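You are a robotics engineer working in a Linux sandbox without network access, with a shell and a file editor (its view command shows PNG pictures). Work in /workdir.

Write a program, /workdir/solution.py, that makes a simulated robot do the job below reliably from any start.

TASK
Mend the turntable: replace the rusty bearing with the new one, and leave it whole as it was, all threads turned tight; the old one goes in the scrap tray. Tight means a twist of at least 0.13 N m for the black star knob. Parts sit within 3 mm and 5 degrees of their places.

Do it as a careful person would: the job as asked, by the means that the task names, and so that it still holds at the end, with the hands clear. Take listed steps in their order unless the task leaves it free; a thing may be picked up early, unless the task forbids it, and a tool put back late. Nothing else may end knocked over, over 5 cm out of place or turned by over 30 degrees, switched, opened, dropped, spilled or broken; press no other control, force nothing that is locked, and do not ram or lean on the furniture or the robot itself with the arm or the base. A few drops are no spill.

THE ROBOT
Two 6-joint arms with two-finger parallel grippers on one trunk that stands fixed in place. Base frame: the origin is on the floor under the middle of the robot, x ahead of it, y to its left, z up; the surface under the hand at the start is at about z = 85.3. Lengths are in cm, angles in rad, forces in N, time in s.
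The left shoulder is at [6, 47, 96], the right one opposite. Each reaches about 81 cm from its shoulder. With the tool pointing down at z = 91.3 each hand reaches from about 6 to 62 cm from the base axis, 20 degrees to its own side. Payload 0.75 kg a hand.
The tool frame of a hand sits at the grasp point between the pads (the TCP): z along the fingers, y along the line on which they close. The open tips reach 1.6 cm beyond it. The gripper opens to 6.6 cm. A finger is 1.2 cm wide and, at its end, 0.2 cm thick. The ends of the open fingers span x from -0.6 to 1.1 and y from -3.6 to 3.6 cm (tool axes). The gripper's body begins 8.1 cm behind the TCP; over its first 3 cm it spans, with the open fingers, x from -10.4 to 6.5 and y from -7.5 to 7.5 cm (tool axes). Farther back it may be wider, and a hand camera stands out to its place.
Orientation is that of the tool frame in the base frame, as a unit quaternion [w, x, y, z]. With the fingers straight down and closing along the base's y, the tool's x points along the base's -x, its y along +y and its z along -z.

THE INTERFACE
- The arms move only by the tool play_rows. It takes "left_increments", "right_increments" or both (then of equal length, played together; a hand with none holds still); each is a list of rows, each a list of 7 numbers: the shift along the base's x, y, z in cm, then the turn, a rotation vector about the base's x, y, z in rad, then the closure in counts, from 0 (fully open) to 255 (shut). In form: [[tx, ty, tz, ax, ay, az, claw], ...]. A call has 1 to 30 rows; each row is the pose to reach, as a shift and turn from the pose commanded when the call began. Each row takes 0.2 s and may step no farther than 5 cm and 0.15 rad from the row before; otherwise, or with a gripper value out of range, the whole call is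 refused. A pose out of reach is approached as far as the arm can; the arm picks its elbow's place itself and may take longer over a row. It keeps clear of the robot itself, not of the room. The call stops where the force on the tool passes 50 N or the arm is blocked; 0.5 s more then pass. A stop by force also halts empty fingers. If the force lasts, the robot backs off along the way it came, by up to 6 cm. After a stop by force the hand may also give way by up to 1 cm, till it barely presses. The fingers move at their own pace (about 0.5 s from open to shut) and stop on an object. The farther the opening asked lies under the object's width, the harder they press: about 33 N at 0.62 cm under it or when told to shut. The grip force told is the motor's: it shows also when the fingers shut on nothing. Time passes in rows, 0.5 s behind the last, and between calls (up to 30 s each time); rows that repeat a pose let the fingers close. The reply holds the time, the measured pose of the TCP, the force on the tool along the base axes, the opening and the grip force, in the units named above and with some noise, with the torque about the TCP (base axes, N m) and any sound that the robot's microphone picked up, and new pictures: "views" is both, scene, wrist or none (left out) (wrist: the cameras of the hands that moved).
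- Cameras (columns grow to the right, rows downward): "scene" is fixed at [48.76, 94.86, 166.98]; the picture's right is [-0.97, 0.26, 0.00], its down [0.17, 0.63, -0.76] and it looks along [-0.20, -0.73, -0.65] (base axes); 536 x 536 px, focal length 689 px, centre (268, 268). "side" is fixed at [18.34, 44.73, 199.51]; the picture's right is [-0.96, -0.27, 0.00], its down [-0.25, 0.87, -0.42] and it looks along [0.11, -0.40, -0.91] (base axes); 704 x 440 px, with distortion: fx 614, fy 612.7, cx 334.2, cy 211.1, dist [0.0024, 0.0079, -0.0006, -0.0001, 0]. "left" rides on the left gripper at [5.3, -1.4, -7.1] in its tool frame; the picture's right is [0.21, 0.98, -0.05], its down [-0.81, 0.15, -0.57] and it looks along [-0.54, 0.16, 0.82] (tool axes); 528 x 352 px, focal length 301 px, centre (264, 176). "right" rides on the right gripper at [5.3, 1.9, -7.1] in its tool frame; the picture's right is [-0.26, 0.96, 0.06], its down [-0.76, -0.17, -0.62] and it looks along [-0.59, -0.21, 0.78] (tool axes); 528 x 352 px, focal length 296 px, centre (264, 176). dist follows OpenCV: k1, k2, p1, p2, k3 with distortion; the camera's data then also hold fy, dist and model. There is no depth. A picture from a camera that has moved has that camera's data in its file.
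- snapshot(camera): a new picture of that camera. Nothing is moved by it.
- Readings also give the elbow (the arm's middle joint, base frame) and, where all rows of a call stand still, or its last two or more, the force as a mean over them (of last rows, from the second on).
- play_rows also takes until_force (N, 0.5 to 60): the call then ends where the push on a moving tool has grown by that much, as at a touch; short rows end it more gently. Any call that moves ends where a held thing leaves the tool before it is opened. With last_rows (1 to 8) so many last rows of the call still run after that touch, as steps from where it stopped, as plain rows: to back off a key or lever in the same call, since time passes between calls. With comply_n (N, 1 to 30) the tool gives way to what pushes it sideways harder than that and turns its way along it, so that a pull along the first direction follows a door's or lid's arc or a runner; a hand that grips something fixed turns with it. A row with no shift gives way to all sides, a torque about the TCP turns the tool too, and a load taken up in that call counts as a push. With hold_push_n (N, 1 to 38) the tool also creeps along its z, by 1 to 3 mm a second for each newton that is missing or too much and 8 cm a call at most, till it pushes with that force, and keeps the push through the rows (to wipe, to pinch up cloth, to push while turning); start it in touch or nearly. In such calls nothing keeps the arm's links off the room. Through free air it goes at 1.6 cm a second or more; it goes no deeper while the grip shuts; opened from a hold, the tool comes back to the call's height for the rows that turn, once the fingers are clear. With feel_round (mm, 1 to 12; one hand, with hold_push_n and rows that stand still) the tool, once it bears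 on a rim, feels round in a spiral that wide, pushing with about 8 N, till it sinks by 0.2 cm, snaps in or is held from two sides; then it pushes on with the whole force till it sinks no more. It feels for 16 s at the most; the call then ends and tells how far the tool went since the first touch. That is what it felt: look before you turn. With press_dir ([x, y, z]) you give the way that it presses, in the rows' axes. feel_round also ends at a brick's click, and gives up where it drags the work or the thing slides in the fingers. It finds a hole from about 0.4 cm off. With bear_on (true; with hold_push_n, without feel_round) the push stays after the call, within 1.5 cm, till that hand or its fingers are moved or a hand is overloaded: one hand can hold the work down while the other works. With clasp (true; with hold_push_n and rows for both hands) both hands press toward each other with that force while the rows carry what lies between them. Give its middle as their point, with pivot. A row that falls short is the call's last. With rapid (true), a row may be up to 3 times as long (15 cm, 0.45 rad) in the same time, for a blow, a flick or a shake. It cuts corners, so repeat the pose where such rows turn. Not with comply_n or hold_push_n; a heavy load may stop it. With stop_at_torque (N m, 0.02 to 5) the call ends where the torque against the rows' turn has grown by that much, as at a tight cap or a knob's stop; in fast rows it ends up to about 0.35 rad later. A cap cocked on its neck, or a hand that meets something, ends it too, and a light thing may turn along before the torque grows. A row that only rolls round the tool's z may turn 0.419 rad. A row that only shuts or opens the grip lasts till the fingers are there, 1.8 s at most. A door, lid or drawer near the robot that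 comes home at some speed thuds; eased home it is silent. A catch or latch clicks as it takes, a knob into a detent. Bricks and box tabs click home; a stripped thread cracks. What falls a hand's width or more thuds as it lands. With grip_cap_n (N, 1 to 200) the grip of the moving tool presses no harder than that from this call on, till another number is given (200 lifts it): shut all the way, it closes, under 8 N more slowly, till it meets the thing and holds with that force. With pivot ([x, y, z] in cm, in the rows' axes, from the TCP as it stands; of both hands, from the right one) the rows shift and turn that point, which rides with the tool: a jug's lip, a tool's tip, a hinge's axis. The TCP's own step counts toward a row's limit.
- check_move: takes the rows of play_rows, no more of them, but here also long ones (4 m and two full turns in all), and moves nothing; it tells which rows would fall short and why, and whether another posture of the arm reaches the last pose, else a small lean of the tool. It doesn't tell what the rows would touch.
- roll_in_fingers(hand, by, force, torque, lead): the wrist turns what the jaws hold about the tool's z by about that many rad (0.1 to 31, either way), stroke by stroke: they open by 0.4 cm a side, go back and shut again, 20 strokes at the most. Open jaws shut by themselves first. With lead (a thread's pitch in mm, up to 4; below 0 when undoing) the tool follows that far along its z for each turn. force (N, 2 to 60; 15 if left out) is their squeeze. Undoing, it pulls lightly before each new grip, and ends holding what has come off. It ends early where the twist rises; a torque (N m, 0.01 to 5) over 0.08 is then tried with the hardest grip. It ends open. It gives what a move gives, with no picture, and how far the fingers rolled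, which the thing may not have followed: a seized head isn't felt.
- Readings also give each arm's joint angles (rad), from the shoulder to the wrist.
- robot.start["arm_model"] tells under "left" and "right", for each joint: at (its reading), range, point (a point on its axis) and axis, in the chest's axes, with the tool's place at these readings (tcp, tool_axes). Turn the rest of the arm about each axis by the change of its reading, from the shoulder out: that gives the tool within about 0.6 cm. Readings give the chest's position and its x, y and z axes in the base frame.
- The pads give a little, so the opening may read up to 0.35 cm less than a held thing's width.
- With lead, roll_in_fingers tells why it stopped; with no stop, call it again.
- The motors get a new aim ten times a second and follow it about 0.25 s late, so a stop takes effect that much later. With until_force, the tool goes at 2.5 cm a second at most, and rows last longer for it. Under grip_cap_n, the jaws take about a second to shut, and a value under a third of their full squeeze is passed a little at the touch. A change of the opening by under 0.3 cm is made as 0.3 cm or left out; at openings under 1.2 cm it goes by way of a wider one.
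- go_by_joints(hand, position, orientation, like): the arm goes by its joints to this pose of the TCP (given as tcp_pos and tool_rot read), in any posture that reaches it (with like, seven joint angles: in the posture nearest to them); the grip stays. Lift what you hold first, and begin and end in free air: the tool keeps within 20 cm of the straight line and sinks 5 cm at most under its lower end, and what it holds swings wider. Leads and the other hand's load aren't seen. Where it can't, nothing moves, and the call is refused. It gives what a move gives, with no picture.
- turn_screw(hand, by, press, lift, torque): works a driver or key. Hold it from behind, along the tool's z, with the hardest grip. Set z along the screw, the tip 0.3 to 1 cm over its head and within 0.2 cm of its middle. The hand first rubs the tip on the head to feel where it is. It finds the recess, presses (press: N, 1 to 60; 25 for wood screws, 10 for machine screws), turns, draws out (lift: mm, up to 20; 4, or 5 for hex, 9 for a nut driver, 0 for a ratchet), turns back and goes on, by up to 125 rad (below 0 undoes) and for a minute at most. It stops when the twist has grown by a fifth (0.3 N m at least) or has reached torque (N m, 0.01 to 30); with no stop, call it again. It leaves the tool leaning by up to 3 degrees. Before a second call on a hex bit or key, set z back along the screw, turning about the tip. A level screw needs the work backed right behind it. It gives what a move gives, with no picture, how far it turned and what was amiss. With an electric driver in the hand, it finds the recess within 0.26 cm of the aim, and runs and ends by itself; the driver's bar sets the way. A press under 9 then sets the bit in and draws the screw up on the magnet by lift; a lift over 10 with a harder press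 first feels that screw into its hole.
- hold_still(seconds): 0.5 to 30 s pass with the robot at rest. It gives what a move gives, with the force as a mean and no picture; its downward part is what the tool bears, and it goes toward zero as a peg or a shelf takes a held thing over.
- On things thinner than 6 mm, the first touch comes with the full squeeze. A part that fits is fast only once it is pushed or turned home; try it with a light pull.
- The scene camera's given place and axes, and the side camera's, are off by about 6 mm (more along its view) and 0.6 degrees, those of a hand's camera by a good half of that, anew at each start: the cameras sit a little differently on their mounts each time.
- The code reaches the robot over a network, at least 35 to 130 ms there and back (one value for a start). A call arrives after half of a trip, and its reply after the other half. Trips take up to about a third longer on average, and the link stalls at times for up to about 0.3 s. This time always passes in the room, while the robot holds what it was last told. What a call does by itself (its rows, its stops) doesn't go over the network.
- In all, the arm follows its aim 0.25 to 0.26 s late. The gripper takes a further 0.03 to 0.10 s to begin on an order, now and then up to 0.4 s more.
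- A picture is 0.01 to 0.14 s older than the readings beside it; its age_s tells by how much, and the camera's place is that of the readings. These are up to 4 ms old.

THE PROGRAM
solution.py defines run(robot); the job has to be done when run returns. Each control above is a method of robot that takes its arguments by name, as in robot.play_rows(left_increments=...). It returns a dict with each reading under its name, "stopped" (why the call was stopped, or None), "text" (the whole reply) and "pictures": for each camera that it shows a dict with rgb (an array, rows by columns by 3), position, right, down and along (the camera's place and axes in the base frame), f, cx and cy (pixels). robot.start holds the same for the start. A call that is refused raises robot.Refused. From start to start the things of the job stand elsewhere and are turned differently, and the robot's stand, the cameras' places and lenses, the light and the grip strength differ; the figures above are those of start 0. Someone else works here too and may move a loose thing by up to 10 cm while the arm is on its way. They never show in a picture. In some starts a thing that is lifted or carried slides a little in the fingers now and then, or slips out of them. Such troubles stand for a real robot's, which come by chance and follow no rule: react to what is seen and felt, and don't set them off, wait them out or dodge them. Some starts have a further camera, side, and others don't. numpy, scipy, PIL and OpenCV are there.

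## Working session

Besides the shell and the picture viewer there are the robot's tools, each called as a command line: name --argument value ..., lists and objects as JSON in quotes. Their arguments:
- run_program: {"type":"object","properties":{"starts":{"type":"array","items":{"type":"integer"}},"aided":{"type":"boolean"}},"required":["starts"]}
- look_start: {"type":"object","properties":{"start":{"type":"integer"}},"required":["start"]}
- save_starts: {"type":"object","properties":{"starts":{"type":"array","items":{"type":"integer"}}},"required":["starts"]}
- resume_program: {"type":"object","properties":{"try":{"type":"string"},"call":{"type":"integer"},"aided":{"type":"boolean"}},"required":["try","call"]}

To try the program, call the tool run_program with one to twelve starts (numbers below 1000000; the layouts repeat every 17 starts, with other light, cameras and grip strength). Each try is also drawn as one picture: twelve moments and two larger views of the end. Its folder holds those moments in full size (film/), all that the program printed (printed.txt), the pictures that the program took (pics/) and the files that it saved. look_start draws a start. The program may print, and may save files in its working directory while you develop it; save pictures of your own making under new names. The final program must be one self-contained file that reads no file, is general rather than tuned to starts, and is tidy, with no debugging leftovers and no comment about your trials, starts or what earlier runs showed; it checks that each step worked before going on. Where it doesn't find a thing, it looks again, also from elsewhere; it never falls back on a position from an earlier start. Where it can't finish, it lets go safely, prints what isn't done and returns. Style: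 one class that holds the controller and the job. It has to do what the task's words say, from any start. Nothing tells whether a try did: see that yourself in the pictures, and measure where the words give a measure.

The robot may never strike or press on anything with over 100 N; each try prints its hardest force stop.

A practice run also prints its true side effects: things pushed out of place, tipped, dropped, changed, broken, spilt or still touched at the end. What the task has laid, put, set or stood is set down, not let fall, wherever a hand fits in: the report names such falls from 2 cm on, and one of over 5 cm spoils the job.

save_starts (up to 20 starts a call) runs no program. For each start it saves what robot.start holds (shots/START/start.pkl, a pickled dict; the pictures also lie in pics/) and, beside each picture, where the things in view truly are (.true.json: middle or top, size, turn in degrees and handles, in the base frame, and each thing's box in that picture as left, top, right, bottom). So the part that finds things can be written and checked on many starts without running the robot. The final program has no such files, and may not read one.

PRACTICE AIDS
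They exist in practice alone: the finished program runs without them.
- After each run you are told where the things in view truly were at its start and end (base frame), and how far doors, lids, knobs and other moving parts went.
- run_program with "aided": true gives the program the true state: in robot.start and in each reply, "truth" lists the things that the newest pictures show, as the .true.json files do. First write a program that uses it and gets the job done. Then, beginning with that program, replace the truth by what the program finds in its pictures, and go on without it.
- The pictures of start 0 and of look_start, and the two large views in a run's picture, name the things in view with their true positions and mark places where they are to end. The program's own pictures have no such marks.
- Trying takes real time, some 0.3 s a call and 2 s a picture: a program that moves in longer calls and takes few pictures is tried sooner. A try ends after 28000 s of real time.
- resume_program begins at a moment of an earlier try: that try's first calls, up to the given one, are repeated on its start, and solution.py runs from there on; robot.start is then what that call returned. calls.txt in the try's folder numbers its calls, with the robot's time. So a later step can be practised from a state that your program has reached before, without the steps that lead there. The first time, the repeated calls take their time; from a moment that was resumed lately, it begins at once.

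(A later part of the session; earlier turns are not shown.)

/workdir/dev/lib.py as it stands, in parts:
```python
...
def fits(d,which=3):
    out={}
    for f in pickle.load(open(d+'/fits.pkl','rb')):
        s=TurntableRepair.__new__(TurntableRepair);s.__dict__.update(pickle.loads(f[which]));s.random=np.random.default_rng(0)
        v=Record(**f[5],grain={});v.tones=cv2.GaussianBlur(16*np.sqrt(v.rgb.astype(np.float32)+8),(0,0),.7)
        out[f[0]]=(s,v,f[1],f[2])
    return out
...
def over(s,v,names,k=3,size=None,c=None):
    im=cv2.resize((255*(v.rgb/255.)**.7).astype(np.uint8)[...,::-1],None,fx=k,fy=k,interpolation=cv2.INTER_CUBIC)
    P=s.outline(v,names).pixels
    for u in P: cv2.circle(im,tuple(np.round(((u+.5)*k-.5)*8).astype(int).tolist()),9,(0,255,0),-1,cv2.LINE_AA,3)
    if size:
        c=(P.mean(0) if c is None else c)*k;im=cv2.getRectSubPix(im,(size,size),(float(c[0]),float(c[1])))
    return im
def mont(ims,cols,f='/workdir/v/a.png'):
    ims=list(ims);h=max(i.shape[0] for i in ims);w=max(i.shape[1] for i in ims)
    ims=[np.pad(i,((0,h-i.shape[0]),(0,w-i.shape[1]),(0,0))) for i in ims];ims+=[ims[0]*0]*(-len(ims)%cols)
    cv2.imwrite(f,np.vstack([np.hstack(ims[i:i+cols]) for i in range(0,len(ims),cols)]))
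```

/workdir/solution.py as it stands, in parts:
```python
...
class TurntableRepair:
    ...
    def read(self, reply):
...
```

```bash
cd /workdir; d=$(ls -d runs/* | tail -1) && sed -n '24,$p' $d/dbg.txt | grep -v '^yaw' | cut -c1-130
```

```text
 fit 18 @18 left stack 0.932 [45.36  6.43 98.46] d [-0.01 -0.01  0.04] tilt 0.0 T [45.3  7.  98.4] 0 age 0
arrive [ 0.07  0.16 -0.19]
settle 3 [0.07 0.07 0.06]
grip 3.53 [0.03 0.07 0.03]
turned 120.211 3.53 -0.14 [-0.04 -0.01  0.17] [45.3  7.  98.4] [45.3  7.  85.3] -89.0
arrive [-0.03  0.04  0.07]
grip 3.53 [0.02 0.05 0.08]
turned 120.0 3.53 -0.11 [ 0.01 -0.01  0.18] [45.3  7.  98.4] [45.3  7.  85.3] -89.0
arrive [-0.02 -0.01 -0.03]
grip 3.53 [ 0.   -0.04 -0.03]
turned 120.0 3.53 -0.17 [0.08 0.02 0.08] [45.3  7.  98.5] [45.3  7.  85.3] -89.0
 fit 19 @34 left stack 0.905 [45.36  6.41 98.59] d [-0.01 -0.02  0.01] tilt 0.0 T [45.3  7.  98.5] 0 age 0
arrive [0.   0.01 0.06]
grip 3.53 [ 0.04 -0.02  0.1 ]
turned 119.792 3.53 -0.17 [0.13 0.01 0.2 ] [45.3  7.  98.5] [45.3  7.  85.3] -89.0
arrive [ 0.   -0.01  0.02]
grip 3.53 [ 0.04 -0.03  0.03]
turned 120.0 3.53 -0.16 [ 0.08 -0.    0.17] [45.3  7.  98.6] [45.3  7.  85.3] -89.0
arrive [ 0.03 -0.01 -0.04]
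grip 3.53 [ 0.01 -0.03 -0.  ]
turned 120.0 3.53 -0.12 [0.13 0.01 0.13] [45.3  7.  98.6] [45.3  7.  85.3] -89.0
 fit 20 @47 left stack 0.912 [45.39  6.41 98.72] d [ 0.03 -0.01  0.  ] tilt 0.0 T [45.3  7.  98.6] 0 age 0
arrive [-0.    0.07  0.05]
grip 3.53 [0.03 0.06 0.08]
turned 121.374 3.53 -0.17 [-0.01 -0.01  0.19] [45.3  7.  98.7] [45.3  7.  85.3] -89.0
arrive [-0.02 -0.02 -0.1 ]
grip 3.53 [-0.03 -0.04 -0.05]
turned 120.0 3.53 -0.17 [0.09 0.01 0.09] [45.3  7.  98.7] [45.3  7.  85.3] -89.0
arrive [ 0.02 -0.01  0.07]
grip 3.53 [-0.   -0.04  0.09]
turned 120.0 3.53 -0.14 [ 0.09 -0.    0.22] [45.3  7.  98.7] [45.3  7.  85.3] -89.0
pull -0.005 [45.3  6.9 98.7] [45.3  7.  85.3]
 fit 21 @62 left stack 0.929 [45.39  6.41 98.85] d [-0.01 -0.    0.  ] tilt 0.0 T [45.3  7.  98.7] 0 age 0
arrive [ 0.09 -0.14  0.17]
settle 4 [ 0.04  0.04 -0.02]
grip 3.53 [ 0.03  0.05 -0.02]
turned 120.214 3.53 -0.19 [0.07 0.02 0.11] [45.3  7.  98.8] [45.3  7.  85.3] -89.0
pull -0.003 [45.3  7.  98.8] [45.3  7.  85.3]
arrive [0.06 0.09 0.18]
settle 1 [-0.04 -0.02 -0.01]
grip 3.53 [-0.01 -0.02 -0.  ]
turned 120.0 3.53 -0.2 [0.11 0.01 0.14] [45.3  6.9 98.8] [45.3  7.  85.3] -89.0
pull 0.004 [45.3  6.9 98.8] [45.3  7.  85.3]
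arrive [0.03 0.02 0.13]
grip 3.53 [ 0.04 -0.02  0.13]
turned 120.0 3.53 -0.2 [0.07 0.01 0.24] [45.3  7.  98.9] [45.3  6.9 85.3] -89.0
pull -0.01 [45.3  6.9 98.9] [45.3  6.9 85.3]
 fit 22 @86 left stack 0.916 [45.4   6.41 98.98] d [ 0.01 -0.    0.  ] tilt 0.0 T [45.3  6.9 98.9] 0 age 0
arrive [-0.05  0.05 -0.07]
grip 3.53 [ 0.01  0.02 -0.02]
turned 121.067 3.53 -0.14 [ 0.03 -0.01  0.09] [45.3  6.9 98.9] [45.3  6.9 85.3] -89.0
pull 0.481 [45.2  6.8 99.4] [45.3  6.9 85.3]
== CK 90 free t 223.8
lift [-0.03 -0.04 -0.11] [ 45.2   6.7 101.9] 1 [45.3  6.9 85.3] 0
 fit 23 @92 left stack 0.919 [45.4   6.43 96.62] d [-0.02  0.02 -0.  ] tilt 0.0 T [45.3  6.9 96.6] 0 age 0
 fit 24 @92 left knob 0.95 [ 45.38   6.26 101.96] d [-0.01 -0.11 -0.07] tilt 0.6 T [ 45.2   6.7 101.9] 1 age 0
 fit 25 @93 right stack 0.902 [45.43  6.42 96.63] d [ 0.03 -0.01  0.01] tilt 0.0 T [45.3  6.9 96.6] 0 age 0
 fit 26 @93 right knob 0.716 [ 45.4    6.25 101.96] d [-0.    0.   -0.02] tilt 0.6 T [ 45.2   6.7 101.9] 1 age 0
over [-0.03 -0.    1.69]
down [ 0.11 -0.07 -0.09] [50.3 23.9 85.2]
 fit 27 @98 left knob 0.906 [50.53 23.34 85.32] d [ 0.01  0.   -0.02] tilt 0.0 T [50.3 23.9 85.3] 0 age 0
 fit 28 @100 left knob 0.974 [50.54 23.34 85.32] d [ 0.01 -0.   -0.01] tilt 0.0 T [50.3 23.9 85.3] 0 age 0
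== CK 100 parked knob t 237.7
 fit 29 @102 left stack 0.852 [45.44  6.39 96.6 ] d [ 0.02 -0.02 -0.01] tilt 0.0 T [45.3  6.9 96.6] 0 age 0
 fit 30 @103 right stack 0.913 [45.43  6.39 96.6 ] d [-0.01  0.   -0.  ] tilt 0.0 T [45.3  6.9 96.6] 0 age 0
arrive [0.09 0.01 0.04]
settle 2 [-0.03 -0.03  0.04]
grip collar 2.56 [-0.05 -0.04 -0.02]
lift [-0.01  0.02 -0.22] [45.2  6.9 99. ] 1 [45.3  6.9 85.3] 0
lift [-0.   -0.06 -0.33] [ 45.2   6.8 101.3] 1 [45.3  6.9 85.3] 0
 fit 31 @110 left stack 0.827 [45.44  6.42 94.3 ] d [0.02 0.02 0.  ] tilt 0.0 T [45.3  6.9 94.3] 0 age 0
 fit 32 @110 left collar 0.871 [ 45.42   6.28 101.27] d [-0.   -0.04 -0.01] tilt 0.7 T [ 45.2   6.8 101.3] 1 age 0
 fit 33 @111 right stack 0.899 [45.43  6.4  94.3 ] d [-0.01 -0.01  0.  ] tilt 0.0 T [45.3  6.9 94.3] 0 age 0
 fit 34 @111 right collar 1.0 [ 45.37   6.31 101.29] d [-0.04  0.03  0.02] tilt 0.9 T [ 45.2   6.8 101.3] 1 age 0
over [-0.01 -0.02  1.41]
down [ 0.03 -0.03 -0.14] [50.2 31.  85.3]
 fit 35 @116 left collar 0.811 [50.45 30.4  85.29] d [ 0.01  0.01 -0.01] tilt 0.0 T [50.2 31.  85.3] 0 age 0
 fit 36 @118 left collar 0.943 [50.46 30.39 85.29] d [ 0.01 -0.   -0.  ] tilt 0.0 T [50.2 31.  85.3] 0 age 0
== CK 118 parked collar t 263.8
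 fit 37 @120 left stack 0.894 [45.4   6.38 94.28] d [-0.03 -0.02  0.  ] tilt 0.0 T [45.3  6.9 94.3] 0 age 0
 fit 38 @121 right stack 0.933 [45.42  6.38 94.29] d [ 0.01 -0.    0.01] tilt 0.0 T [45.3  6.9 94.3] 0 age 0
arrive [ 0.08 -0.04  0.03]
settle 2 [-0.03 -0.04 -0.01]
grip cone 4.64 [-0.02 -0.02 -0.04]
lift [-0.04  0.08 -0.94] [45.3  6.9 95.9] 1 [45.3  7.  85.3] 0
lift [-0.04  0.07 -0.95] [45.3  6.9 97.6] 1 [45.3  7.  85.3] 0
lift [-0.08  0.13 -0.57] [45.2  7.  99.6] 1 [45.3  7.  85.3] 0
lift [-0.1   0.06 -0.72] [ 45.1   6.9 101.5] 1 [45.3  7.  85.3] 0
 fit 39 @130 left stack 0.827 [45.43  6.4  91.57] d [0.02 0.02 0.  ] tilt 0.0 T [45.3  7.  91.6] 0 age 0
 fit 40 @130 left cone 0.785 [ 45.31   6.41 101.56] d [ 0.01 -0.02 -0.01] tilt 1.2 T [ 45.1   6.9 101.5] 1 age 0
 fit 41 @131 right stack 0.915 [45.4   6.4  91.57] d [-0.02  0.01  0.  ] tilt 0.0 T [45.3  7.  91.6] 0 age 0
 fit 42 @131 right cone 0.778 [ 45.3    6.41 101.55] d [-0.  0. -0.] tilt 1.2 T [ 45.1   6.9 101.5] 1 age 0
over [-0.15  0.15  1.35]
down [ 0.14  0.04 -0.11] [45.2 38.  85.3]
 fit 43 @136 left cone 0.96 [45.59 37.5  85.29] d [ 0.04  0.04 -0.01] tilt 0.0 T [45.2 38.  85.3] 0 age 0
 fit 44 @138 left cone 0.781 [45.59 37.5  85.29] d [0.   0.01 0.  ] tilt 0.0 T [45.2 38.  85.3] 0 age 0
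== CK 138 parked cone t 294.3
 fit 45 @140 left stack 0.809 [45.37  6.35 91.56] d [-0.03 -0.03  0.  ] tilt 0.0 T [45.3  7.  91.6] 0 age 0
 fit 46 @141 right stack 0.917 [45.4   6.38 91.56] d [ 0.03  0.03 -0.  ] tilt 0.0 T [45.3  7.  91.6] 0 age 0
arrive [ 0.11 -0.04 -0.03]
settle 2 [-0.01 -0.03  0.07]
grip disc 4.03 [-0.   -0.03  0.04]
lift [-0.06  0.1  -1.12] [45.3  7.  93. ] 0 [45.3  7.  85.3] 0
lift [-0.08  0.1  -1.08] [45.2  7.  94.5] 0 [45.3  7.  85.3] 0
lift [-0.06  0.14 -1.19] [45.3  7.  96. ] 0 [45.3  7.  85.3] 0
lift [-0.05  0.12 -1.12] [45.2  7.  97.4] 0 [45.3  7.  85.3] 0
lift [-0.14  0.15 -1.08] [45.1  7.  98.9] 1 [45.3  7.  85.3] 0
lift [-0.14  0.14 -1.13] [ 45.1   7.  100.5] 0 [45.3  7.  85.3] 0
 fit 47 @152 left stack None [45.4   6.37 90.1 ] d [0. 0. 0.] tilt 0.0
 fit 48 @152 left disc 0.725 [ 45.31   6.44 100.49] d [ 0.05 -0.07 -0.03] tilt 0.2 T [ 45.1   7.  100.5] 0 age 0
 fit 49 @153 right stack 0.919 [45.4   6.38 90.1 ] d [-0.  0. -0.] tilt 0.0 T [45.3  7.  90.1] 0 age 0
 fit 50 @153 right disc 0.739 [ 45.31   6.45 100.57] d [-0.01  0.    0.07] tilt 0.0 T [ 45.1   7.  100.5] 0 age 0
over [-0.24  0.23  1.07]
down [ 0.09  0.05 -0.1 ] [53.  49.  85.3]
 fit 51 @158 left disc 0.934 [53.49 48.48 85.32] d [-0.01  0.02 -0.  ] tilt 0.0 T [53.  49.  85.3] 0 age 0
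 fit 52 @160 left disc 0.91 [53.49 48.47 85.32] d [ 0.01 -0.    0.01] tilt 0.0 T [53.  49.  85.3] 0 age 0
== CK 160 parked disc t 329.2
 fit 53 @162 left stack 0.624 [45.38  6.34 90.13] d [-0.01 -0.04 -0.  ] tilt 0.0 T [45.3  7.  90.1] 0 age 0
 fit 54 @163 right stack 0.914 [45.39  6.38 90.12] d [ 0.01  0.04 -0.01] tilt 0.0 T [45.3  7.  90.1] 0 age 0
arrive [-0.   -0.02  0.02]
settle 3 [-0.03 -0.02  0.04]
grip copper ring 4.43 [-0.03 -0.04 -0.01]
lift [ 0.01  0.11 -0.75] [45.3  7.  91.9] 1 [45.3  7.  85.3] 0
lift [ 0.04  0.1  -0.69] [45.3  7.  93.8] 1 [45.3  7.  85.3] 0
lift [ 0.02  0.06 -0.61] [45.2  7.  95.9] 1 [45.3  7.  85.3] 0
lift [ 0.06  0.09 -0.69] [45.2  7.  97.7] 1 [45.3  7.  85.3] 0
lift [-0.06  0.13 -0.73] [45.1  7.  99.6] 1 [45.3  7.  85.3] 0
lift [-0.06  0.13 -0.73] [ 45.1   7.  101.5] 1 [45.3  7.  85.3] 0
 fit 55 @175 left base+rusty  1.0 [45.4   6.39 88.45] d [ 0.01  0.01 -0.  ] tilt 0.0 T [45.3  7.  88.4] 0 age 0
 fit 56 @175 left copper 0.911 [ 45.35   6.47 101.55] d [ 0.01 -0.03 -0.03] tilt 1.9 T [ 45.1   7.  101.5] 1 age 0
 fit 57 @176 right base+rusty  0.858 [45.39  6.38 88.45] d [-0.01 -0.01 -0.  ] tilt 0.0 T [45.3  7.  88.4] 0 age 0
 fit 58 @176 right copper 0.898 [ 45.35   6.47 101.54] d [ 0.   -0.   -0.01] tilt 1.9 T [ 45.1   7.  101.5] 1 age 0
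over [-0.07  0.05  1.31]
down [ 0.29  0.07 -0.03] [40.2 45.9 85.2]
 fit 59 @181 left copper 0.891 [40.71 45.46 85.3 ] d [ 0.01 -0.01 -0.02] tilt 0.0 T [40.2 45.9 85.3] 0 age 0
 fit 60 @183 left copper 0.953 [40.69 45.45 85.31] d [-0.02 -0.01  0.  ] tilt 0.0 T [40.2 45.9 85.3] 0 age 0
== CK 183 parked copper ring t 366.9
 fit 61 @185 left base+rusty  0.639 [45.42  6.36 88.44] d [ 0.03 -0.01  0.  ] tilt 0.0 T [45.3  7.  88.4] 0 age 0
 fit 62 @186 right base+rusty  0.877 [45.4   6.38 88.44] d [-0.02  0.01 -0.01] tilt 0.0 T [45.3  7.  88.4] 0 age 0
arrive [ 0.06  0.07 -0.1 ]
settle 2 [-0.04 -0.    0.01]
grip rusty bearing 5.24 [-0.04 -0.    0.  ]
lift [-0.41  0.49 -2.6 ] [44.9  7.4 88.4] 1 [44.9  7.4 85.3] 0
lift [-0.42  0.5  -2.6 ] [44.9  7.4 88.4] 1 [44.9  7.4 85.3] 0
lift [-0.42  0.49 -2.61] [44.9  7.4 88.4] 1 [44.9  7.4 85.3] 0
lift [-0.42  0.5  -2.61] [44.9  7.4 88.4] 1 [44.9  7.4 85.3] 0
lift [-0.42  0.5  -2.61] [44.9  7.4 88.4] 1 [44.9  7.4 85.3] 0
lift [-0.44  0.52 -2.6 ] [44.8  7.4 88.4] 1 [44.8  7.4 85.3] 0
lift [-0.44  0.52 -2.61] [44.8  7.4 88.4] 1 [44.8  7.4 85.3] 0
lift [-0.45  0.52 -2.61] [44.8  7.4 88.4] 1 [44.8  7.4 85.3] 0
lift [-0.45  0.52 -2.6 ] [44.8  7.4 88.4] 1 [44.8  7.4 85.3] 0
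lift [-0.45  0.51 -2.61] [44.8  7.4 88.4] 1 [44.8  7.4 85.3] 0
lift [-0.44  0.52 -2.61] [44.8  7.4 88.4] 1 [44.8  7.4 85.3] 0
lift [-0.44  0.53 -2.6 ] [44.8  7.4 88.4] 1 [44.8  7.4 85.3] 0
lift [-0.44  0.51 -2.6 ] [44.8  7.4 88.4] 1 [44.8  7.4 85.3] 0
lift [-0.44  0.52 -2.62] [44.8  7.4 88.4] 1 [44.8  7.4 85.3] 0
lift [-0.44  0.52 -2.6 ] [44.8  7.4 88.4] 1 [44.8  7.4 85.3] 0
lift [-0.45  0.51 -2.6 ] [44.8  7.4 88.4] 1 [44.8  7.4 85.3] 0
lift [-0.44  0.51 -2.6 ] [44.8  7.4 88.4] 1 [44.8  7.4 85.3] 0
lift [-0.44  0.51 -2.62] [44.8  7.4 88.4] 1 [44.8  7.4 85.3] 0
lift [-0.44  0.51 -2.6 ] [44.8  7.4 88.4] 1 [44.8  7.4 85.3] 0
lift [-0.44  0.51 -2.62] [44.8  7.4 88.4] 1 [44.8  7.4 85.3] 0
lift [-0.44  0.52 -2.6 ] [44.8  7.4 88.4] 1 [44.8  7.4 85.3] 0
lift [-0.44  0.51 -2.62] [44.8  7.4 88.4] 1 [44.8  7.4 85.3] 0
lift [-0.44  0.52 -2.6 ] [44.8  7.4 88.4] 1 [44.8  7.4 85.3] 0
lift [-0.44  0.51 -2.61] [44.8  7.4 88.4] 1 [44.8  7.4 85.3] 0
lift [-0.44  0.51 -2.6 ] [44.8  7.4 88.4] 1 [44.8  7.4 85.3] 0
lift [-0.44  0.51 -2.61] [44.8  7.4 88.5] 1 [44.8  7.4 85.3] 0
lift [-0.44  0.5  -2.61] [44.8  7.4 88.5] 1 [44.8  7.4 85.3] 0
lift [-0.45  0.52 -2.59] [44.8  7.4 88.5] 1 [44.8  7.4 85.3] 0
lift [-0.44  0.51 -2.62] [44.8  7.4 88.5] 1 [44.8  7.4 85.3] 0
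lift [-0.43  0.51 -2.61] [44.8  7.4 88.5] 1 [44.8  7.4 85.3] 0
lift [-0.44  0.51 -2.6 ] [44.8  7.4 88.5] 1 [44.8  7.4 85.3] 0
lift [-0.44  0.51 -2.61] [44.8  7.4 88.5] 1 [44.8  7.4 85.3] 0
lift [-0.43  0.51 -2.61] [44.8  7.4 88.5] 1 [44.8  7.4 85.3] 0
lift [-0.44  0.52 -2.58] [44.8  7.4 88.5] 1 [44.8  7.4 85.3] 0
lift [-0.44  0.52 -2.61] [44.8  7.4 88.5] 1 [44.8  7.4 85.3] 0
lift [-0.44  0.52 -2.61] [44.8  7.4 88.5] 1 [44.8  7.4 85.3] 0
lift [-0.43  0.52 -2.61] [44.8  7.4 88.5] 1 [44.8  7.4 85.3] 0
lift [-0.44  0.51 -2.6 ] [44.8  7.4 88.5] 1 [44.8  7.4 85.3] 0
lift [-0.43  0.52 -2.61] [44.8  7.4 88.5] 1 [44.8  7.4 85.3] 0
lift [-0.44  0.52 -2.6 ] [44.8  7.4 88.5] 1 [44.8  7.4 85.3] 0
lift [-0.44  0.52 -2.61] [44.8  7.4 88.5] 1 [44.8  7.4 85.3] 0
lift [-0.43  0.52 -2.61] [44.8  7.4 88.5] 1 [44.8  7.4 85.3] 0
lift [-0.44  0.52 -2.61] [44.8  7.4 88.5] 1 [44.8  7.4 85.3] 0
lift [-0.45  0.52 -2.59] [44.8  7.4 88.5] 1 [44.8  7.4 85.3] 0
lift [-0.45  0.52 -2.62] [44.8  7.4 88.5] 1 [44.8  7.4 85.3] 0
lift [-0.43  0.51 -2.61] [44.8  7.4 88.5] 1 [44.8  7.4 85.3] 0
lift [-0.44  0.5  -2.6 ] [44.8  7.4 88.5] 1 [44.8  7.4 85.3] 0
lift [-0.45  0.5  -2.61] [44.8  7.4 88.5] 1 [44.8  7.4 85.3] 0
lift [-0.44  0.48 -2.62] [44.8  7.4 88.5] 1 [44.8  7.4 85.3] 0
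lift [-0.45  0.49 -2.6 ] [44.8  7.4 88.5] 1 [44.8  7.4 85.3] 0
lift [-0.45  0.5  -2.61] [44.8  7.4 88.5] 1 [44.8  7.4 85.3] 0
lift [-0.46  0.49 -2.6 ] [44.8  7.4 88.5] 1 [44.8  7.4 85.3] 0
lift [-0.44  0.5  -2.61] [44.8  7.4 88.5] 1 [44.8  7.4 85.3] 0
lift [-0.44  0.49 -2.61] [44.8  7.4 88.5] 1 [44.8  7.4 85.3] 0
lift [-0.45  0.49 -2.61] [44.8  7.4 88.5] 1 [44.8  7.4 85.3] 0
lift [-0.45  0.5  -2.61] [44.8  7.4 88.5] 1 [44.8  7.4 85.3] 0
lift [-0.45  0.5  -2.6 ] [44.8  7.4 88.5] 1 [44.8  7.4 85.3] 0
lift [-0.45  0.49 -2.61] [44.8  7.4 88.5] 1 [44.8  7.4 85.3] 0
lift [-0.45  0.49 -2.61] [44.8  7.4 88.6] 1 [44.8  7.4 85.3] 0
lift [-0.45  0.5  -2.6 ] [44.8  7.4 88.5] 1 [44.8  7.4 85.3] 0
lift [-0.46  0.49 -2.61] [44.8  7.4 88.6] 1 [44.8  7.4 85.3] 0
lift [-0.45  0.5  -2.61] [44.8  7.4 88.6] 1 [44.8  7.4 85.3] 0
lift [-0.45  0.5  -2.61] [44.8  7.4 88.6] 1 [44.8  7.4 85.3] 0
lift [-0.45  0.49 -2.61] [44.8  7.4 88.6] 1 [44.8  7.4 85.3] 0
lift [-0.45  0.49 -2.6 ] [44.8  7.4 88.6] 1 [44.8  7.4 85.3] 0
lift [-0.46  0.49 -2.62] [44.8  7.4 88.6] 1 [44.8  7.4 85.3] 0
lift [-0.46  0.5  -2.62] [44.8  7.4 88.6] 1 [44.8  7.4 85.3] 0
lift [-0.47  0.5  -2.6 ] [44.8  7.4 88.6] 1 [44.8  7.4 85.3] 0
lift [-0.46  0.49 -2.61] [44.8  7.4 88.6] 1 [44.8  7.4 85.3] 0
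lift [-0.46  0.5  -2.61] [44.8  7.4 88.6] 1 [44.8  7.4 85.3] 0
lift [-0.45  0.5  -2.6 ] [44.8  7.4 88.6] 1 [44.8  7.4 85.3] 0
lift [-0.46  0.5  -2.62] [44.8  7.4 88.6] 1 [44.8  7.4 85.3] 0
lift [-0.45  0.5  -2.6 ] [44.8  7.4 88.6] 1 [44.8  7.4 85.3] 0
lift [-0.46  0.5  -2.61] [44.8  7.4 88.6] 1 [44.8  7.4 85.3] 0
lift [-0.45  0.5  -2.61] [44.8  7.4 88.6] 1 [44.8  7.4 85.3] 0
lift [-0.47  0.5  -2.6 ] [44.8  7.4 88.6] 1 [44.8  7.4 85.3] 0
lift [-0.47  0.5  -2.6 ] [44.8  7.4 88.6] 1 [44.8  7.4 85.3] 0
lift [-0.47  0.5  -2.6 ] [44.8  7.4 88.6] 1 [44.8  7.4 85.3] 0
lift [-0.48  0.49 -2.61] [44.8  7.4 88.6] 1 [44.8  7.4 85.3] 0
lift [-0.46  0.49 -2.62] [44.8  7.4 88.6] 1 [44.8  7.4 85.3] 0
lift [-0.46  0.5  -2.6 ] [44.8  7.4 88.6] 1 [44.8  7.4 85.3] 0
lift [-0.46  0.49 -2.61] [44.8  7.4 88.6] 1 [44.8  7.4 85.3] 0
lift [-0.45  0.5  -2.61] [44.8  7.4 88.6] 1 [44.8  7.4 85.3] 0
lift [-0.46  0.51 -2.6 ] [44.8  7.4 88.6] 1 [44.8  7.4 85.3] 0
lift [-0.46  0.5  -2.62] [44.8  7.4 88.6] 1 [44.8  7.4 85.3] 0
lift [-0.46  0.51 -2.6 ] [44.8  7.4 88.6] 1 [44.8  7.4 85.3] 0
lift [-0.45  0.53 -2.59] [44.8  7.4 88.6] 1 [44.8  7.4 85.3] 0
lift [-0.46  0.52 -2.61] [44.8  7.4 88.6] 1 [44.8  7.4 85.3] 0
lift [-0.47  0.53 -2.59] [44.8  7.4 88.6] 1 [44.8  7.4 85.3] 0
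lift [-0.47  0.52 -2.6 ] [44.8  7.4 88.6] 1 [44.8  7.4 85.3] 0
lift [-0.46  0.53 -2.62] [44.8  7.4 88.6] 1 [44.8  7.4 85.3] 0
lift [-0.45  0.52 -2.61] [44.8  7.4 88.7] 1 [44.8  7.4 85.3] 0
lift [-0.46  0.53 -2.6 ] [44.8  7.4 88.6] 1 [44.8  7.4 85.3] 0
lift [-0.45  0.52 -2.61] [44.8  7.4 88.7] 1 [44.8  7.4 85.3] 0
lift [-0.46  0.53 -2.61] [44.8  7.4 88.7] 1 [44.8  7.4 85.3] 0
lift [-0.48  0.56 -2.6 ] [44.8  7.4 88.7] 1 [44.8  7.4 85.3] 0
lift [-0.49  0.56 -2.61] [44.8  7.4 88.7] 1 [44.8  7.4 85.3] 0
lift [-0.48  0.55 -2.61] [44.8  7.4 88.7] 1 [44.8  7.4 85.3] 0
lift [-0.49  0.56 -2.6 ] [44.8  7.4 88.7] 1 [44.8  7.4 85.3] 0
lift [-0.49  0.56 -2.61] [44.8  7.4 88.7] 1 [44.8  7.4 85.3] 0
lift [-0.49  0.55 -2.59] [44.8  7.4 88.7] 1 [44.8  7.4 85.3] 0
lift [-0.49  0.55 -2.6 ] [44.8  7.4 88.7] 1 [44.8  7.4 85.3] 0
lift [-0.49  0.55 -2.62] [44.8  7.4 88.7] 1 [44.8  7.4 85.3] 0
lift [-0.49  0.55 -2.61] [44.8  7.4 88.7] 1 [44.8  7.4 85.3] 0
lift [-0.49  0.55 -2.6 ] [44.8  7.4 88.7] 1 [44.8  7.4 85.3] 0
lift [-0.49  0.55 -2.61] [44.8  7.4 88.7] 1 [44.8  7.4 85.3] 0
lift [-0.49  0.51 -2.58] [44.8  7.4 88.7] 1 [44.8  7.4 85.3] 0
lift [-0.49  0.53 -2.61] [44.8  7.4 88.7] 1 [44.8  7.4 85.3] 0
lift [-0.48  0.52 -2.61] [44.8  7.4 88.7] 1 [44.8  7.4 85.3] 0
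lift [-0.46  0.53 -2.61] [44.8  7.4 88.7] 1 [44.8  7.4 85.3] 0
lift [-0.48  0.53 -2.6 ] [44.8  7.4 88.7] 1 [44.8  7.4 85.3] 0
lift [-0.48  0.51 -2.61] [44.8  7.4 88.7] 1 [44.8  7.4 85.3] 0
lift [-0.48  0.53 -2.61] [44.8  7.4 88.7] 1 [44.8  7.4 85.3] 0
lift [-0.48  0.53 -2.6 ] [44.8  7.4 88.7] 1 [44.8  7.4 85.3] 0
lift [-0.5   0.53 -2.6 ] [44.8  7.4 88.7] 1 [44.8  7.4 85.3] 0
lift [-0.49  0.53 -2.6 ] [44.8  7.4 88.7] 1 [44.8  7.4 85.3] 0
lift [-0.49  0.52 -2.61] [44.8  7.4 88.7] 1 [44.8  7.4 85.3] 0
lift [-0.49  0.53 -2.61] [44.8  7.4 88.7] 1 [44.8  7.4 85.3] 0
lift [-0.49  0.56 -2.6 ] [44.8  7.4 88.8] 1 [44.8  7.4 85.3] 0
lift [-0.48  0.56 -2.61] [44.8  7.4 88.8] 1 [44.8  7.4 85.3] 0
lift [-0.49  0.56 -2.6 ] [44.8  7.4 88.8] 1 [44.8  7.4 85.3] 0
lift [-0.49  0.56 -2.6 ] [44.8  7.4 88.8] 1 [44.8  7.4 85.3] 0
lift [-0.49  0.55 -2.61] [44.8  7.4 88.8] 1 [44.8  7.4 85.3] 0
lift [-0.48  0.56 -2.6 ] [44.8  7.4 88.8] 1 [44.8  7.4 85.3] 0
lift [-0.48  0.56 -2.62] [44.8  7.4 88.8] 1 [44.8  7.4 85.3] 0
lift [-0.49  0.55 -2.59] [44.8  7.4 88.8] 1 [44.8  7.4 85.3] 0
lift [-0.5   0.55 -2.6 ] [44.8  7.5 88.8] 1 [44.8  7.4 85.3] 0
lift [-0.49  0.56 -2.61] [44.8  7.5 88.8] 1 [44.8  7.4 85.3] 0
lift [-0.52  0.54 -2.58] [44.8  7.5 88.8] 1 [44.8  7.4 85.3] 0
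lift [-0.51  0.55 -2.61] [44.8  7.5 88.8] 1 [44.8  7.4 85.3] 0
lift [-0.51  0.55 -2.61] [44.8  7.5 88.8] 1 [44.8  7.4 85.3] 0
lift [-0.51  0.55 -2.61] [44.8  7.5 88.8] 1 [44.8  7.4 85.3] 0
lift [-0.52  0.54 -2.59] [44.8  7.5 88.8] 1 [44.8  7.4 85.3] 0
lift [-0.53  0.56 -2.6 ] [44.8  7.5 88.8] 1 [44.8  7.5 85.3] 0
lift [-0.53  0.55 -2.6 ] [44.7  7.5 88.8] 1 [44.8  7.5 85.3] 0
lift [-0.55  0.58 -2.61] [44.7  7.5 88.8] 1 [44.8  7.5 85.3] 0
lift [-0.55  0.56 -2.62] [44.7  7.5 88.9] 1 [44.8  7.5 85.3] 0
lift [-0.55  0.56 -2.6 ] [44.7  7.5 88.9] 1 [44.8  7.5 85.3] 0
lift [-0.55  0.56 -2.6 ] [44.7  7.5 88.9] 1 [44.8  7.5 85.3] 0
lift [-0.55  0.57 -2.59] [44.7  7.5 88.9] 1 [44.8  7.5 85.3] 0
lift [-0.55  0.57 -2.61] [44.7  7.5 88.9] 1 [44.7  7.5 85.3] 0
lift [-0.59  0.61 -2.59] [44.7  7.5 88.9] 2 [44.7  7.5 85.3] 0
lift [-0.58  0.62 -2.61] [44.7  7.5 88.9] 2 [44.7  7.5 85.3] 0
lift [-0.59  0.61 -2.6 ] [44.7  7.5 88.9] 1 [44.7  7.5 85.3] 0
lift [-0.58  0.62 -2.61] [44.7  7.5 88.9] 1 [44.7  7.5 85.3] 0
lift [-0.59  0.61 -2.6 ] [44.7  7.5 88.9] 1 [44.7  7.5 85.3] 0
lift [-0.59  0.61 -2.59] [44.7  7.5 88.9] 1 [44.7  7.5 85.3] 0
lift [-0.59  0.63 -2.61] [44.7  7.5 88.9] 2 [44.7  7.5 85.3] 0
lift [-0.61  0.63 -2.6 ] [44.7  7.5 88.9] 1 [44.7  7.5 85.3] 0
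lift [-0.58  0.61 -2.57] [44.7  7.5 89. ] 1 [44.7  7.5 85.3] 0
lift [-0.61  0.62 -2.6 ] [44.7  7.5 89. ] 1 [44.7  7.5 85.3] 0
lift [-0.6   0.63 -2.61] [44.7  7.5 89. ] 2 [44.7  7.5 85.3] 0
lift [-0.6   0.63 -2.6 ] [44.7  7.5 89. ] 2 [44.7  7.5 85.3] 0
lift [-0.6   0.62 -2.59] [44.7  7.5 89. ] 1 [44.7  7.5 85.3] 0
lift [-0.63  0.63 -2.6 ] [44.7  7.5 89. ] 2 [44.7  7.5 85.3] 0
lift [-0.63  0.63 -2.6 ] [44.7  7.5 89. ] 2 [44.7  7.5 85.3] 0
lift [-0.63  0.63 -2.61] [44.7  7.5 89. ] 2 [44.7  7.5 85.3] 0
lift [-0.63  0.64 -2.59] [44.7  7.5 89. ] 1 [44.7  7.5 85.3] 0
lift [-0.63  0.65 -2.61] [44.6  7.6 89.1] 2 [44.7  7.6 85.3] 0
lift [-0.64  0.66 -2.59] [44.6  7.6 89.1] 2 [44.7  7.6 85.3] 0
lift [-0.65  0.67 -2.6 ] [44.6  7.6 89.1] 2 [44.6  7.6 85.3] 0
lift [-0.66  0.68 -2.6 ] [44.6  7.6 89.1] 2 [44.6  7.6 85.3] 0
lift [-0.66  0.68 -2.56] [44.6  7.6 89.1] 2 [44.6  7.6 85.3] 0
lift [-0.67  0.69 -2.6 ] [44.6  7.6 89.1] 2 [44.6  7.6 85.3] 0
lift [-0.67  0.69 -2.61] [44.6  7.6 89.1] 2 [44.6  7.6 85.3] 0
lift [-0.67  0.7  -2.6 ] [44.6  7.6 89.1] 2 [44.6  7.6 85.3] 0
lift [-0.69  0.71 -2.6 ] [44.6  7.6 89.1] 2 [44.6  7.6 85.3] 0
lift [-0.69  0.72 -2.6 ] [44.6  7.6 89.1] 2 [44.6  7.6 85.3] 0
lift [-0.7   0.72 -2.6 ] [44.6  7.6 89.1] 2 [44.6  7.6 85.3] 0
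lift [-0.7   0.74 -2.59] [44.6  7.6 89.2] 2 [44.6  7.6 85.3] 0
lift [-0.7   0.74 -2.6 ] [44.6  7.6 89.2] 2 [44.6  7.6 85.3] 0
lift [-0.69  0.74 -2.59] [44.6  7.6 89.2] 2 [44.6  7.6 85.3] 0
lift [-0.72  0.77 -2.59] [44.5  7.7 89.2] 2 [44.5  7.7 85.3] 0
lift [-0.72  0.77 -2.59] [44.5  7.7 89.2] 2 [44.5  7.7 85.3] 0
lift [-0.78  0.83 -2.59] [44.5  7.7 89.2] 2 [44.5  7.7 85.3] 0
lift [-0.79  0.84 -2.62] [44.5  7.7 89.3] 2 [44.5  7.7 85.3] 0
lift [-0.79  0.84 -2.58] [44.5  7.7 89.3] 2 [44.5  7.7 85.3] 0
lift [-0.85  0.89 -2.61] [44.4  7.8 89.3] 2 [44.4  7.8 85.3] 0
lift [-0.86  0.88 -2.59] [44.4  7.8 89.3] 2 [44.4  7.8 85.3] 0
lift [-0.88  0.87 -2.48] [44.4  7.8 89.4] 2 [44.4  7.8 85.3] 0
lift [-0.87  0.92 -2.51] [44.4  7.8 89.5] 2 [44.4  7.8 85.3] 0
lift [-0.9   0.91 -2.54] [44.4  7.8 89.6] 2 [44.4  7.8 85.3] 0
lift [-0.89  0.93 -2.51] [44.4  7.8 89.7] 2 [44.4  7.8 85.3] 0
lift [-0.92  0.94 -2.47] [44.4  7.8 89.8] 2 [44.4  7.9 85.3] 0
lift [-0.92  0.92 -2.52] [44.4  7.8 89.9] 2 [44.4  7.8 85.3] 0
lift [-0.86  0.91 -2.38] [44.4  7.8 90.2] 2 [44.4  7.8 85.3] 0
lift [-0.88  0.92 -2.39] [44.4  7.8 90.3] 2 [44.4  7.8 85.3] 0
lift [-0.87  0.88 -2.52] [44.4  7.8 90.5] 2 [44.4  7.8 85.3] 0
lift [-0.86  0.87 -2.39] [44.4  7.8 90.7] 2 [44.4  7.8 85.3] 0
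lift [-0.82  0.84 -2.49] [44.4  7.7 90.8] 2 [44.4  7.8 85.3] 0
lift [-0.86  0.9  -2.37] [44.4  7.8 91. ] 2 [44.4  7.8 85.3] 0
lift [-0.88  0.89 -2.47] [44.4  7.8 91.2] 2 [44.4  7.8 85.3] 0
lift [-0.87  0.89 -2.53] [44.4  7.8 91.3] 2 [44.4  7.8 85.3] 0
lift [-0.78  0.76 -2.16] [44.5  7.7 91.7] 1 [44.5  7.7 85.3] 0
lift [-0.91  0.91 -2.38] [44.3  7.8 91.9] 2 [44.3  7.8 85.3] 0
lift [-0.91  0.86 -2.43] [44.3  7.8 92.1] 2 [44.3  7.8 85.3] 0
lift [-0.92  0.84 -2.46] [44.3  7.7 92.3] 2 [44.3  7.8 85.3] 0
lift [-0.85  0.75 -2.01] [44.4  7.7 92.9] 2 [44.4  7.7 85.3] 0
lift [-0.82  0.71 -2.11] [44.4  7.6 93.4] 2 [44.4  7.6 85.3] 0
lift [-0.82  0.69 -2.36] [44.4  7.6 93.6] 2 [44.4  7.6 85.3] 0
lift [-0.9   0.77 -2.4 ] [44.3  7.7 93.8] 2 [44.4  7.7 85.3] 0
lift [-0.86  0.74 -2.41] [44.4  7.6 94.1] 2 [44.4  7.6 85.3] 0
lift [-0.88  0.76 -2.35] [44.4  7.6 94.3] 2 [44.4  7.7 85.3] 0
lift [-0.89  0.74 -2.22] [44.4  7.6 94.7] 2 [44.4  7.6 85.3] 0
lift [-0.91  0.76 -2.22] [44.3  7.6 95.1] 2 [44.3  7.7 85.3] 0
lift [-0.88  0.68 -2.04] [44.4  7.6 95.6] 2 [44.4  7.6 85.3] 0
lift [-0.86  0.7  -2.09] [44.4  7.6 96.2] 2 [44.4  7.6 85.3] 0
lift [-0.86  0.63 -2.11] [44.4  7.5 96.7] 2 [44.4  7.5 85.3] 0
lift [-0.76  0.57 -1.72] [44.5  7.4 97.6] 2 [44.4  7.5 85.2] 0
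lift [-0.2   0.04 -0.43] [45.   6.9 99.8] 1 [44.4  7.5 85.3] 0
 fit 63 @401 left base 0 [45.4   6.38 85.3 ] d [0. 0. 0.] tilt 0.0 T [44.4  7.5 85.3] 0 age 0
 fit 64 @401 left rusty  0.926 [45.27  6.4  99.84] d [ 0.07 -0.01 -0.1 ] tilt 0.1 T [45.   6.8 99.8] 1 age 0
 fit 65 @402 right base 0 [45.4   6.38 85.31] d [0. 0. 0.] tilt 0.0 T [44.4  7.5 85.3] 0 age 0
 fit 66 @402 right rusty  0.979 [45.28  6.39 99.85] d [ 0.02 -0.01  0.01] tilt 0.1 T [45.   6.8 99.8] 1 age 0
over [-0.13  0.14  1.45]
down [ 0.24  0.13 -0.04] [40.1 55.9 85.2]
 fit 67 @407 left rusty  0.762 [40.58 55.57 85.3 ] d [-0.08  0.03 -0.01] tilt 0.0 T [40.1 55.9 85.3] 0 age 0
 fit 68 @409 left rusty  0.882 [40.6  55.57 85.29] d [ 0.02  0.   -0.01] tilt 0.0 T [40.1 55.9 85.3] 0 age 0
== CK 409 parked rusty bearing t 731.5
 fit 69 @411 left base 0.684 [45.19  6.51 85.3 ] d [-0.2   0.15  0.  ] tilt 0.0 T [44.4  7.5 85.3] 0 age 0
 fit 70 @412 right base 0 [45.19  6.51 85.3 ] d [0. 0. 0.] tilt 0.0 T [44.4  7.5 85.3] 0 age 0
 fit 71 @414 left base None [45.19  6.51 85.3 ] d [0. 0. 0.] tilt 0.0 T [44.4  7.5 85.3] 0 age 0
 fit 72 @416 left base 0 [45.19  6.51 85.3 ] d [0. 0. 0.] tilt 0.0 T [44.4  7.5 85.3] 0 age 0
== CK 416 bare t 742.0
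```

```bash
cd /workdir && cat > dev/a7.py <<'E'
exec(open('/workdir/dev/lib.py').read())
F=fits('runs/010_start0',4)
ims=[over(F[i][0],F[i][1],F[i][2],k,400) for i,k in ((36,5),(44,4),(52,2),(60,4),(68,4),(67,4),(66,4),(64,2))]
ims+=[cv2.resize(F[i][1].rgb[:,88:440,::-1],(400,400)) for i in (69,70,71,72)]
mont(ims,4)
E
python3 dev/a7.py; stat -c '%n %w %y' runs/004*/solution.py runs/004*/film.png runs/010_start0/{solution.py,ck_*,calls.pkl,film.png} | cut -c1-100
```

```text
runs/004_start13/solution.py 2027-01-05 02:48:41.892389877 +0000 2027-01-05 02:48:41.895454233 +0000
runs/004_start2/solution.py 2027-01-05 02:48:42.876389918 +0000 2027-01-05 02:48:42.882806880 +0000
runs/004_start4/solution.py 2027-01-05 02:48:37.328389684 +0000 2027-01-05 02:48:37.334855191 +0000
runs/004_start5/solution.py 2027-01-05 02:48:37.160389677 +0000 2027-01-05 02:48:37.164319409 +0000
runs/004_start7/solution.py 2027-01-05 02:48:56.820390506 +0000 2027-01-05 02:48:56.826501793 +0000
runs/004_start13/film.png 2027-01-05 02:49:21.440391545 +0000 1970-01-01 00:00:00.000000000 +0000
runs/004_start2/film.png 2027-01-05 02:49:23.560391634 +0000 1970-01-01 00:00:00.000000000 +0000
runs/004_start4/film.png 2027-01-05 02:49:19.052391444 +0000 1970-01-01 00:00:00.000000000 +0000
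runs/004_start5/film.png 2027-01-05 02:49:17.164391364 +0000 1970-01-01 00:00:00.000000000 +0000
runs/004_start7/film.png 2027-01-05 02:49:37.660392229 +0000 1970-01-01 00:00:00.000000000 +0000
runs/010_start0/solution.py 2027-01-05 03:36:08.192509929 +0000 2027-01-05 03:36:08.195971215 +0000
runs/010_start0/ck_100.pkl 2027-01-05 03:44:18.368186893 +0000 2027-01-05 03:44:18.370844935 +0000
runs/010_start0/ck_118.pkl 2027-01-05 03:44:44.626723125 +0000 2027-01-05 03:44:44.629248886 +0000
runs/010_start0/ck_12.pkl 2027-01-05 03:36:23.795067312 +0000 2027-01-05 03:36:23.797814404 +0000
runs/010_start0/ck_138.pkl 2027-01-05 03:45:22.665517052 +0000 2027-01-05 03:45:22.667960554 +0000
runs/010_start0/ck_160.pkl 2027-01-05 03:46:02.316689183 +0000 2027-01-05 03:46:02.320409605 +0000
runs/010_start0/ck_183.pkl 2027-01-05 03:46:36.043995916 +0000 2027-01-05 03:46:36.046483488 +0000
runs/010_start0/ck_409.pkl 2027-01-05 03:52:26.945958801 +0000 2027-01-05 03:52:26.948593303 +0000
runs/010_start0/ck_416.pkl 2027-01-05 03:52:34.046089659 +0000 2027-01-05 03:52:34.048571421 +0000
runs/010_start0/ck_90.pkl 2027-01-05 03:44:06.696530111 +0000 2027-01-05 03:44:06.701580928 +0000
runs/010_start0/calls.pkl 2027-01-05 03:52:34.048571421 +0000 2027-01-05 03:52:34.052551511 +0000
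runs/010_start0/film.png 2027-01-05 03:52:52.652552295 +0000 1970-01-01 00:00:00.000000000 +0000
```

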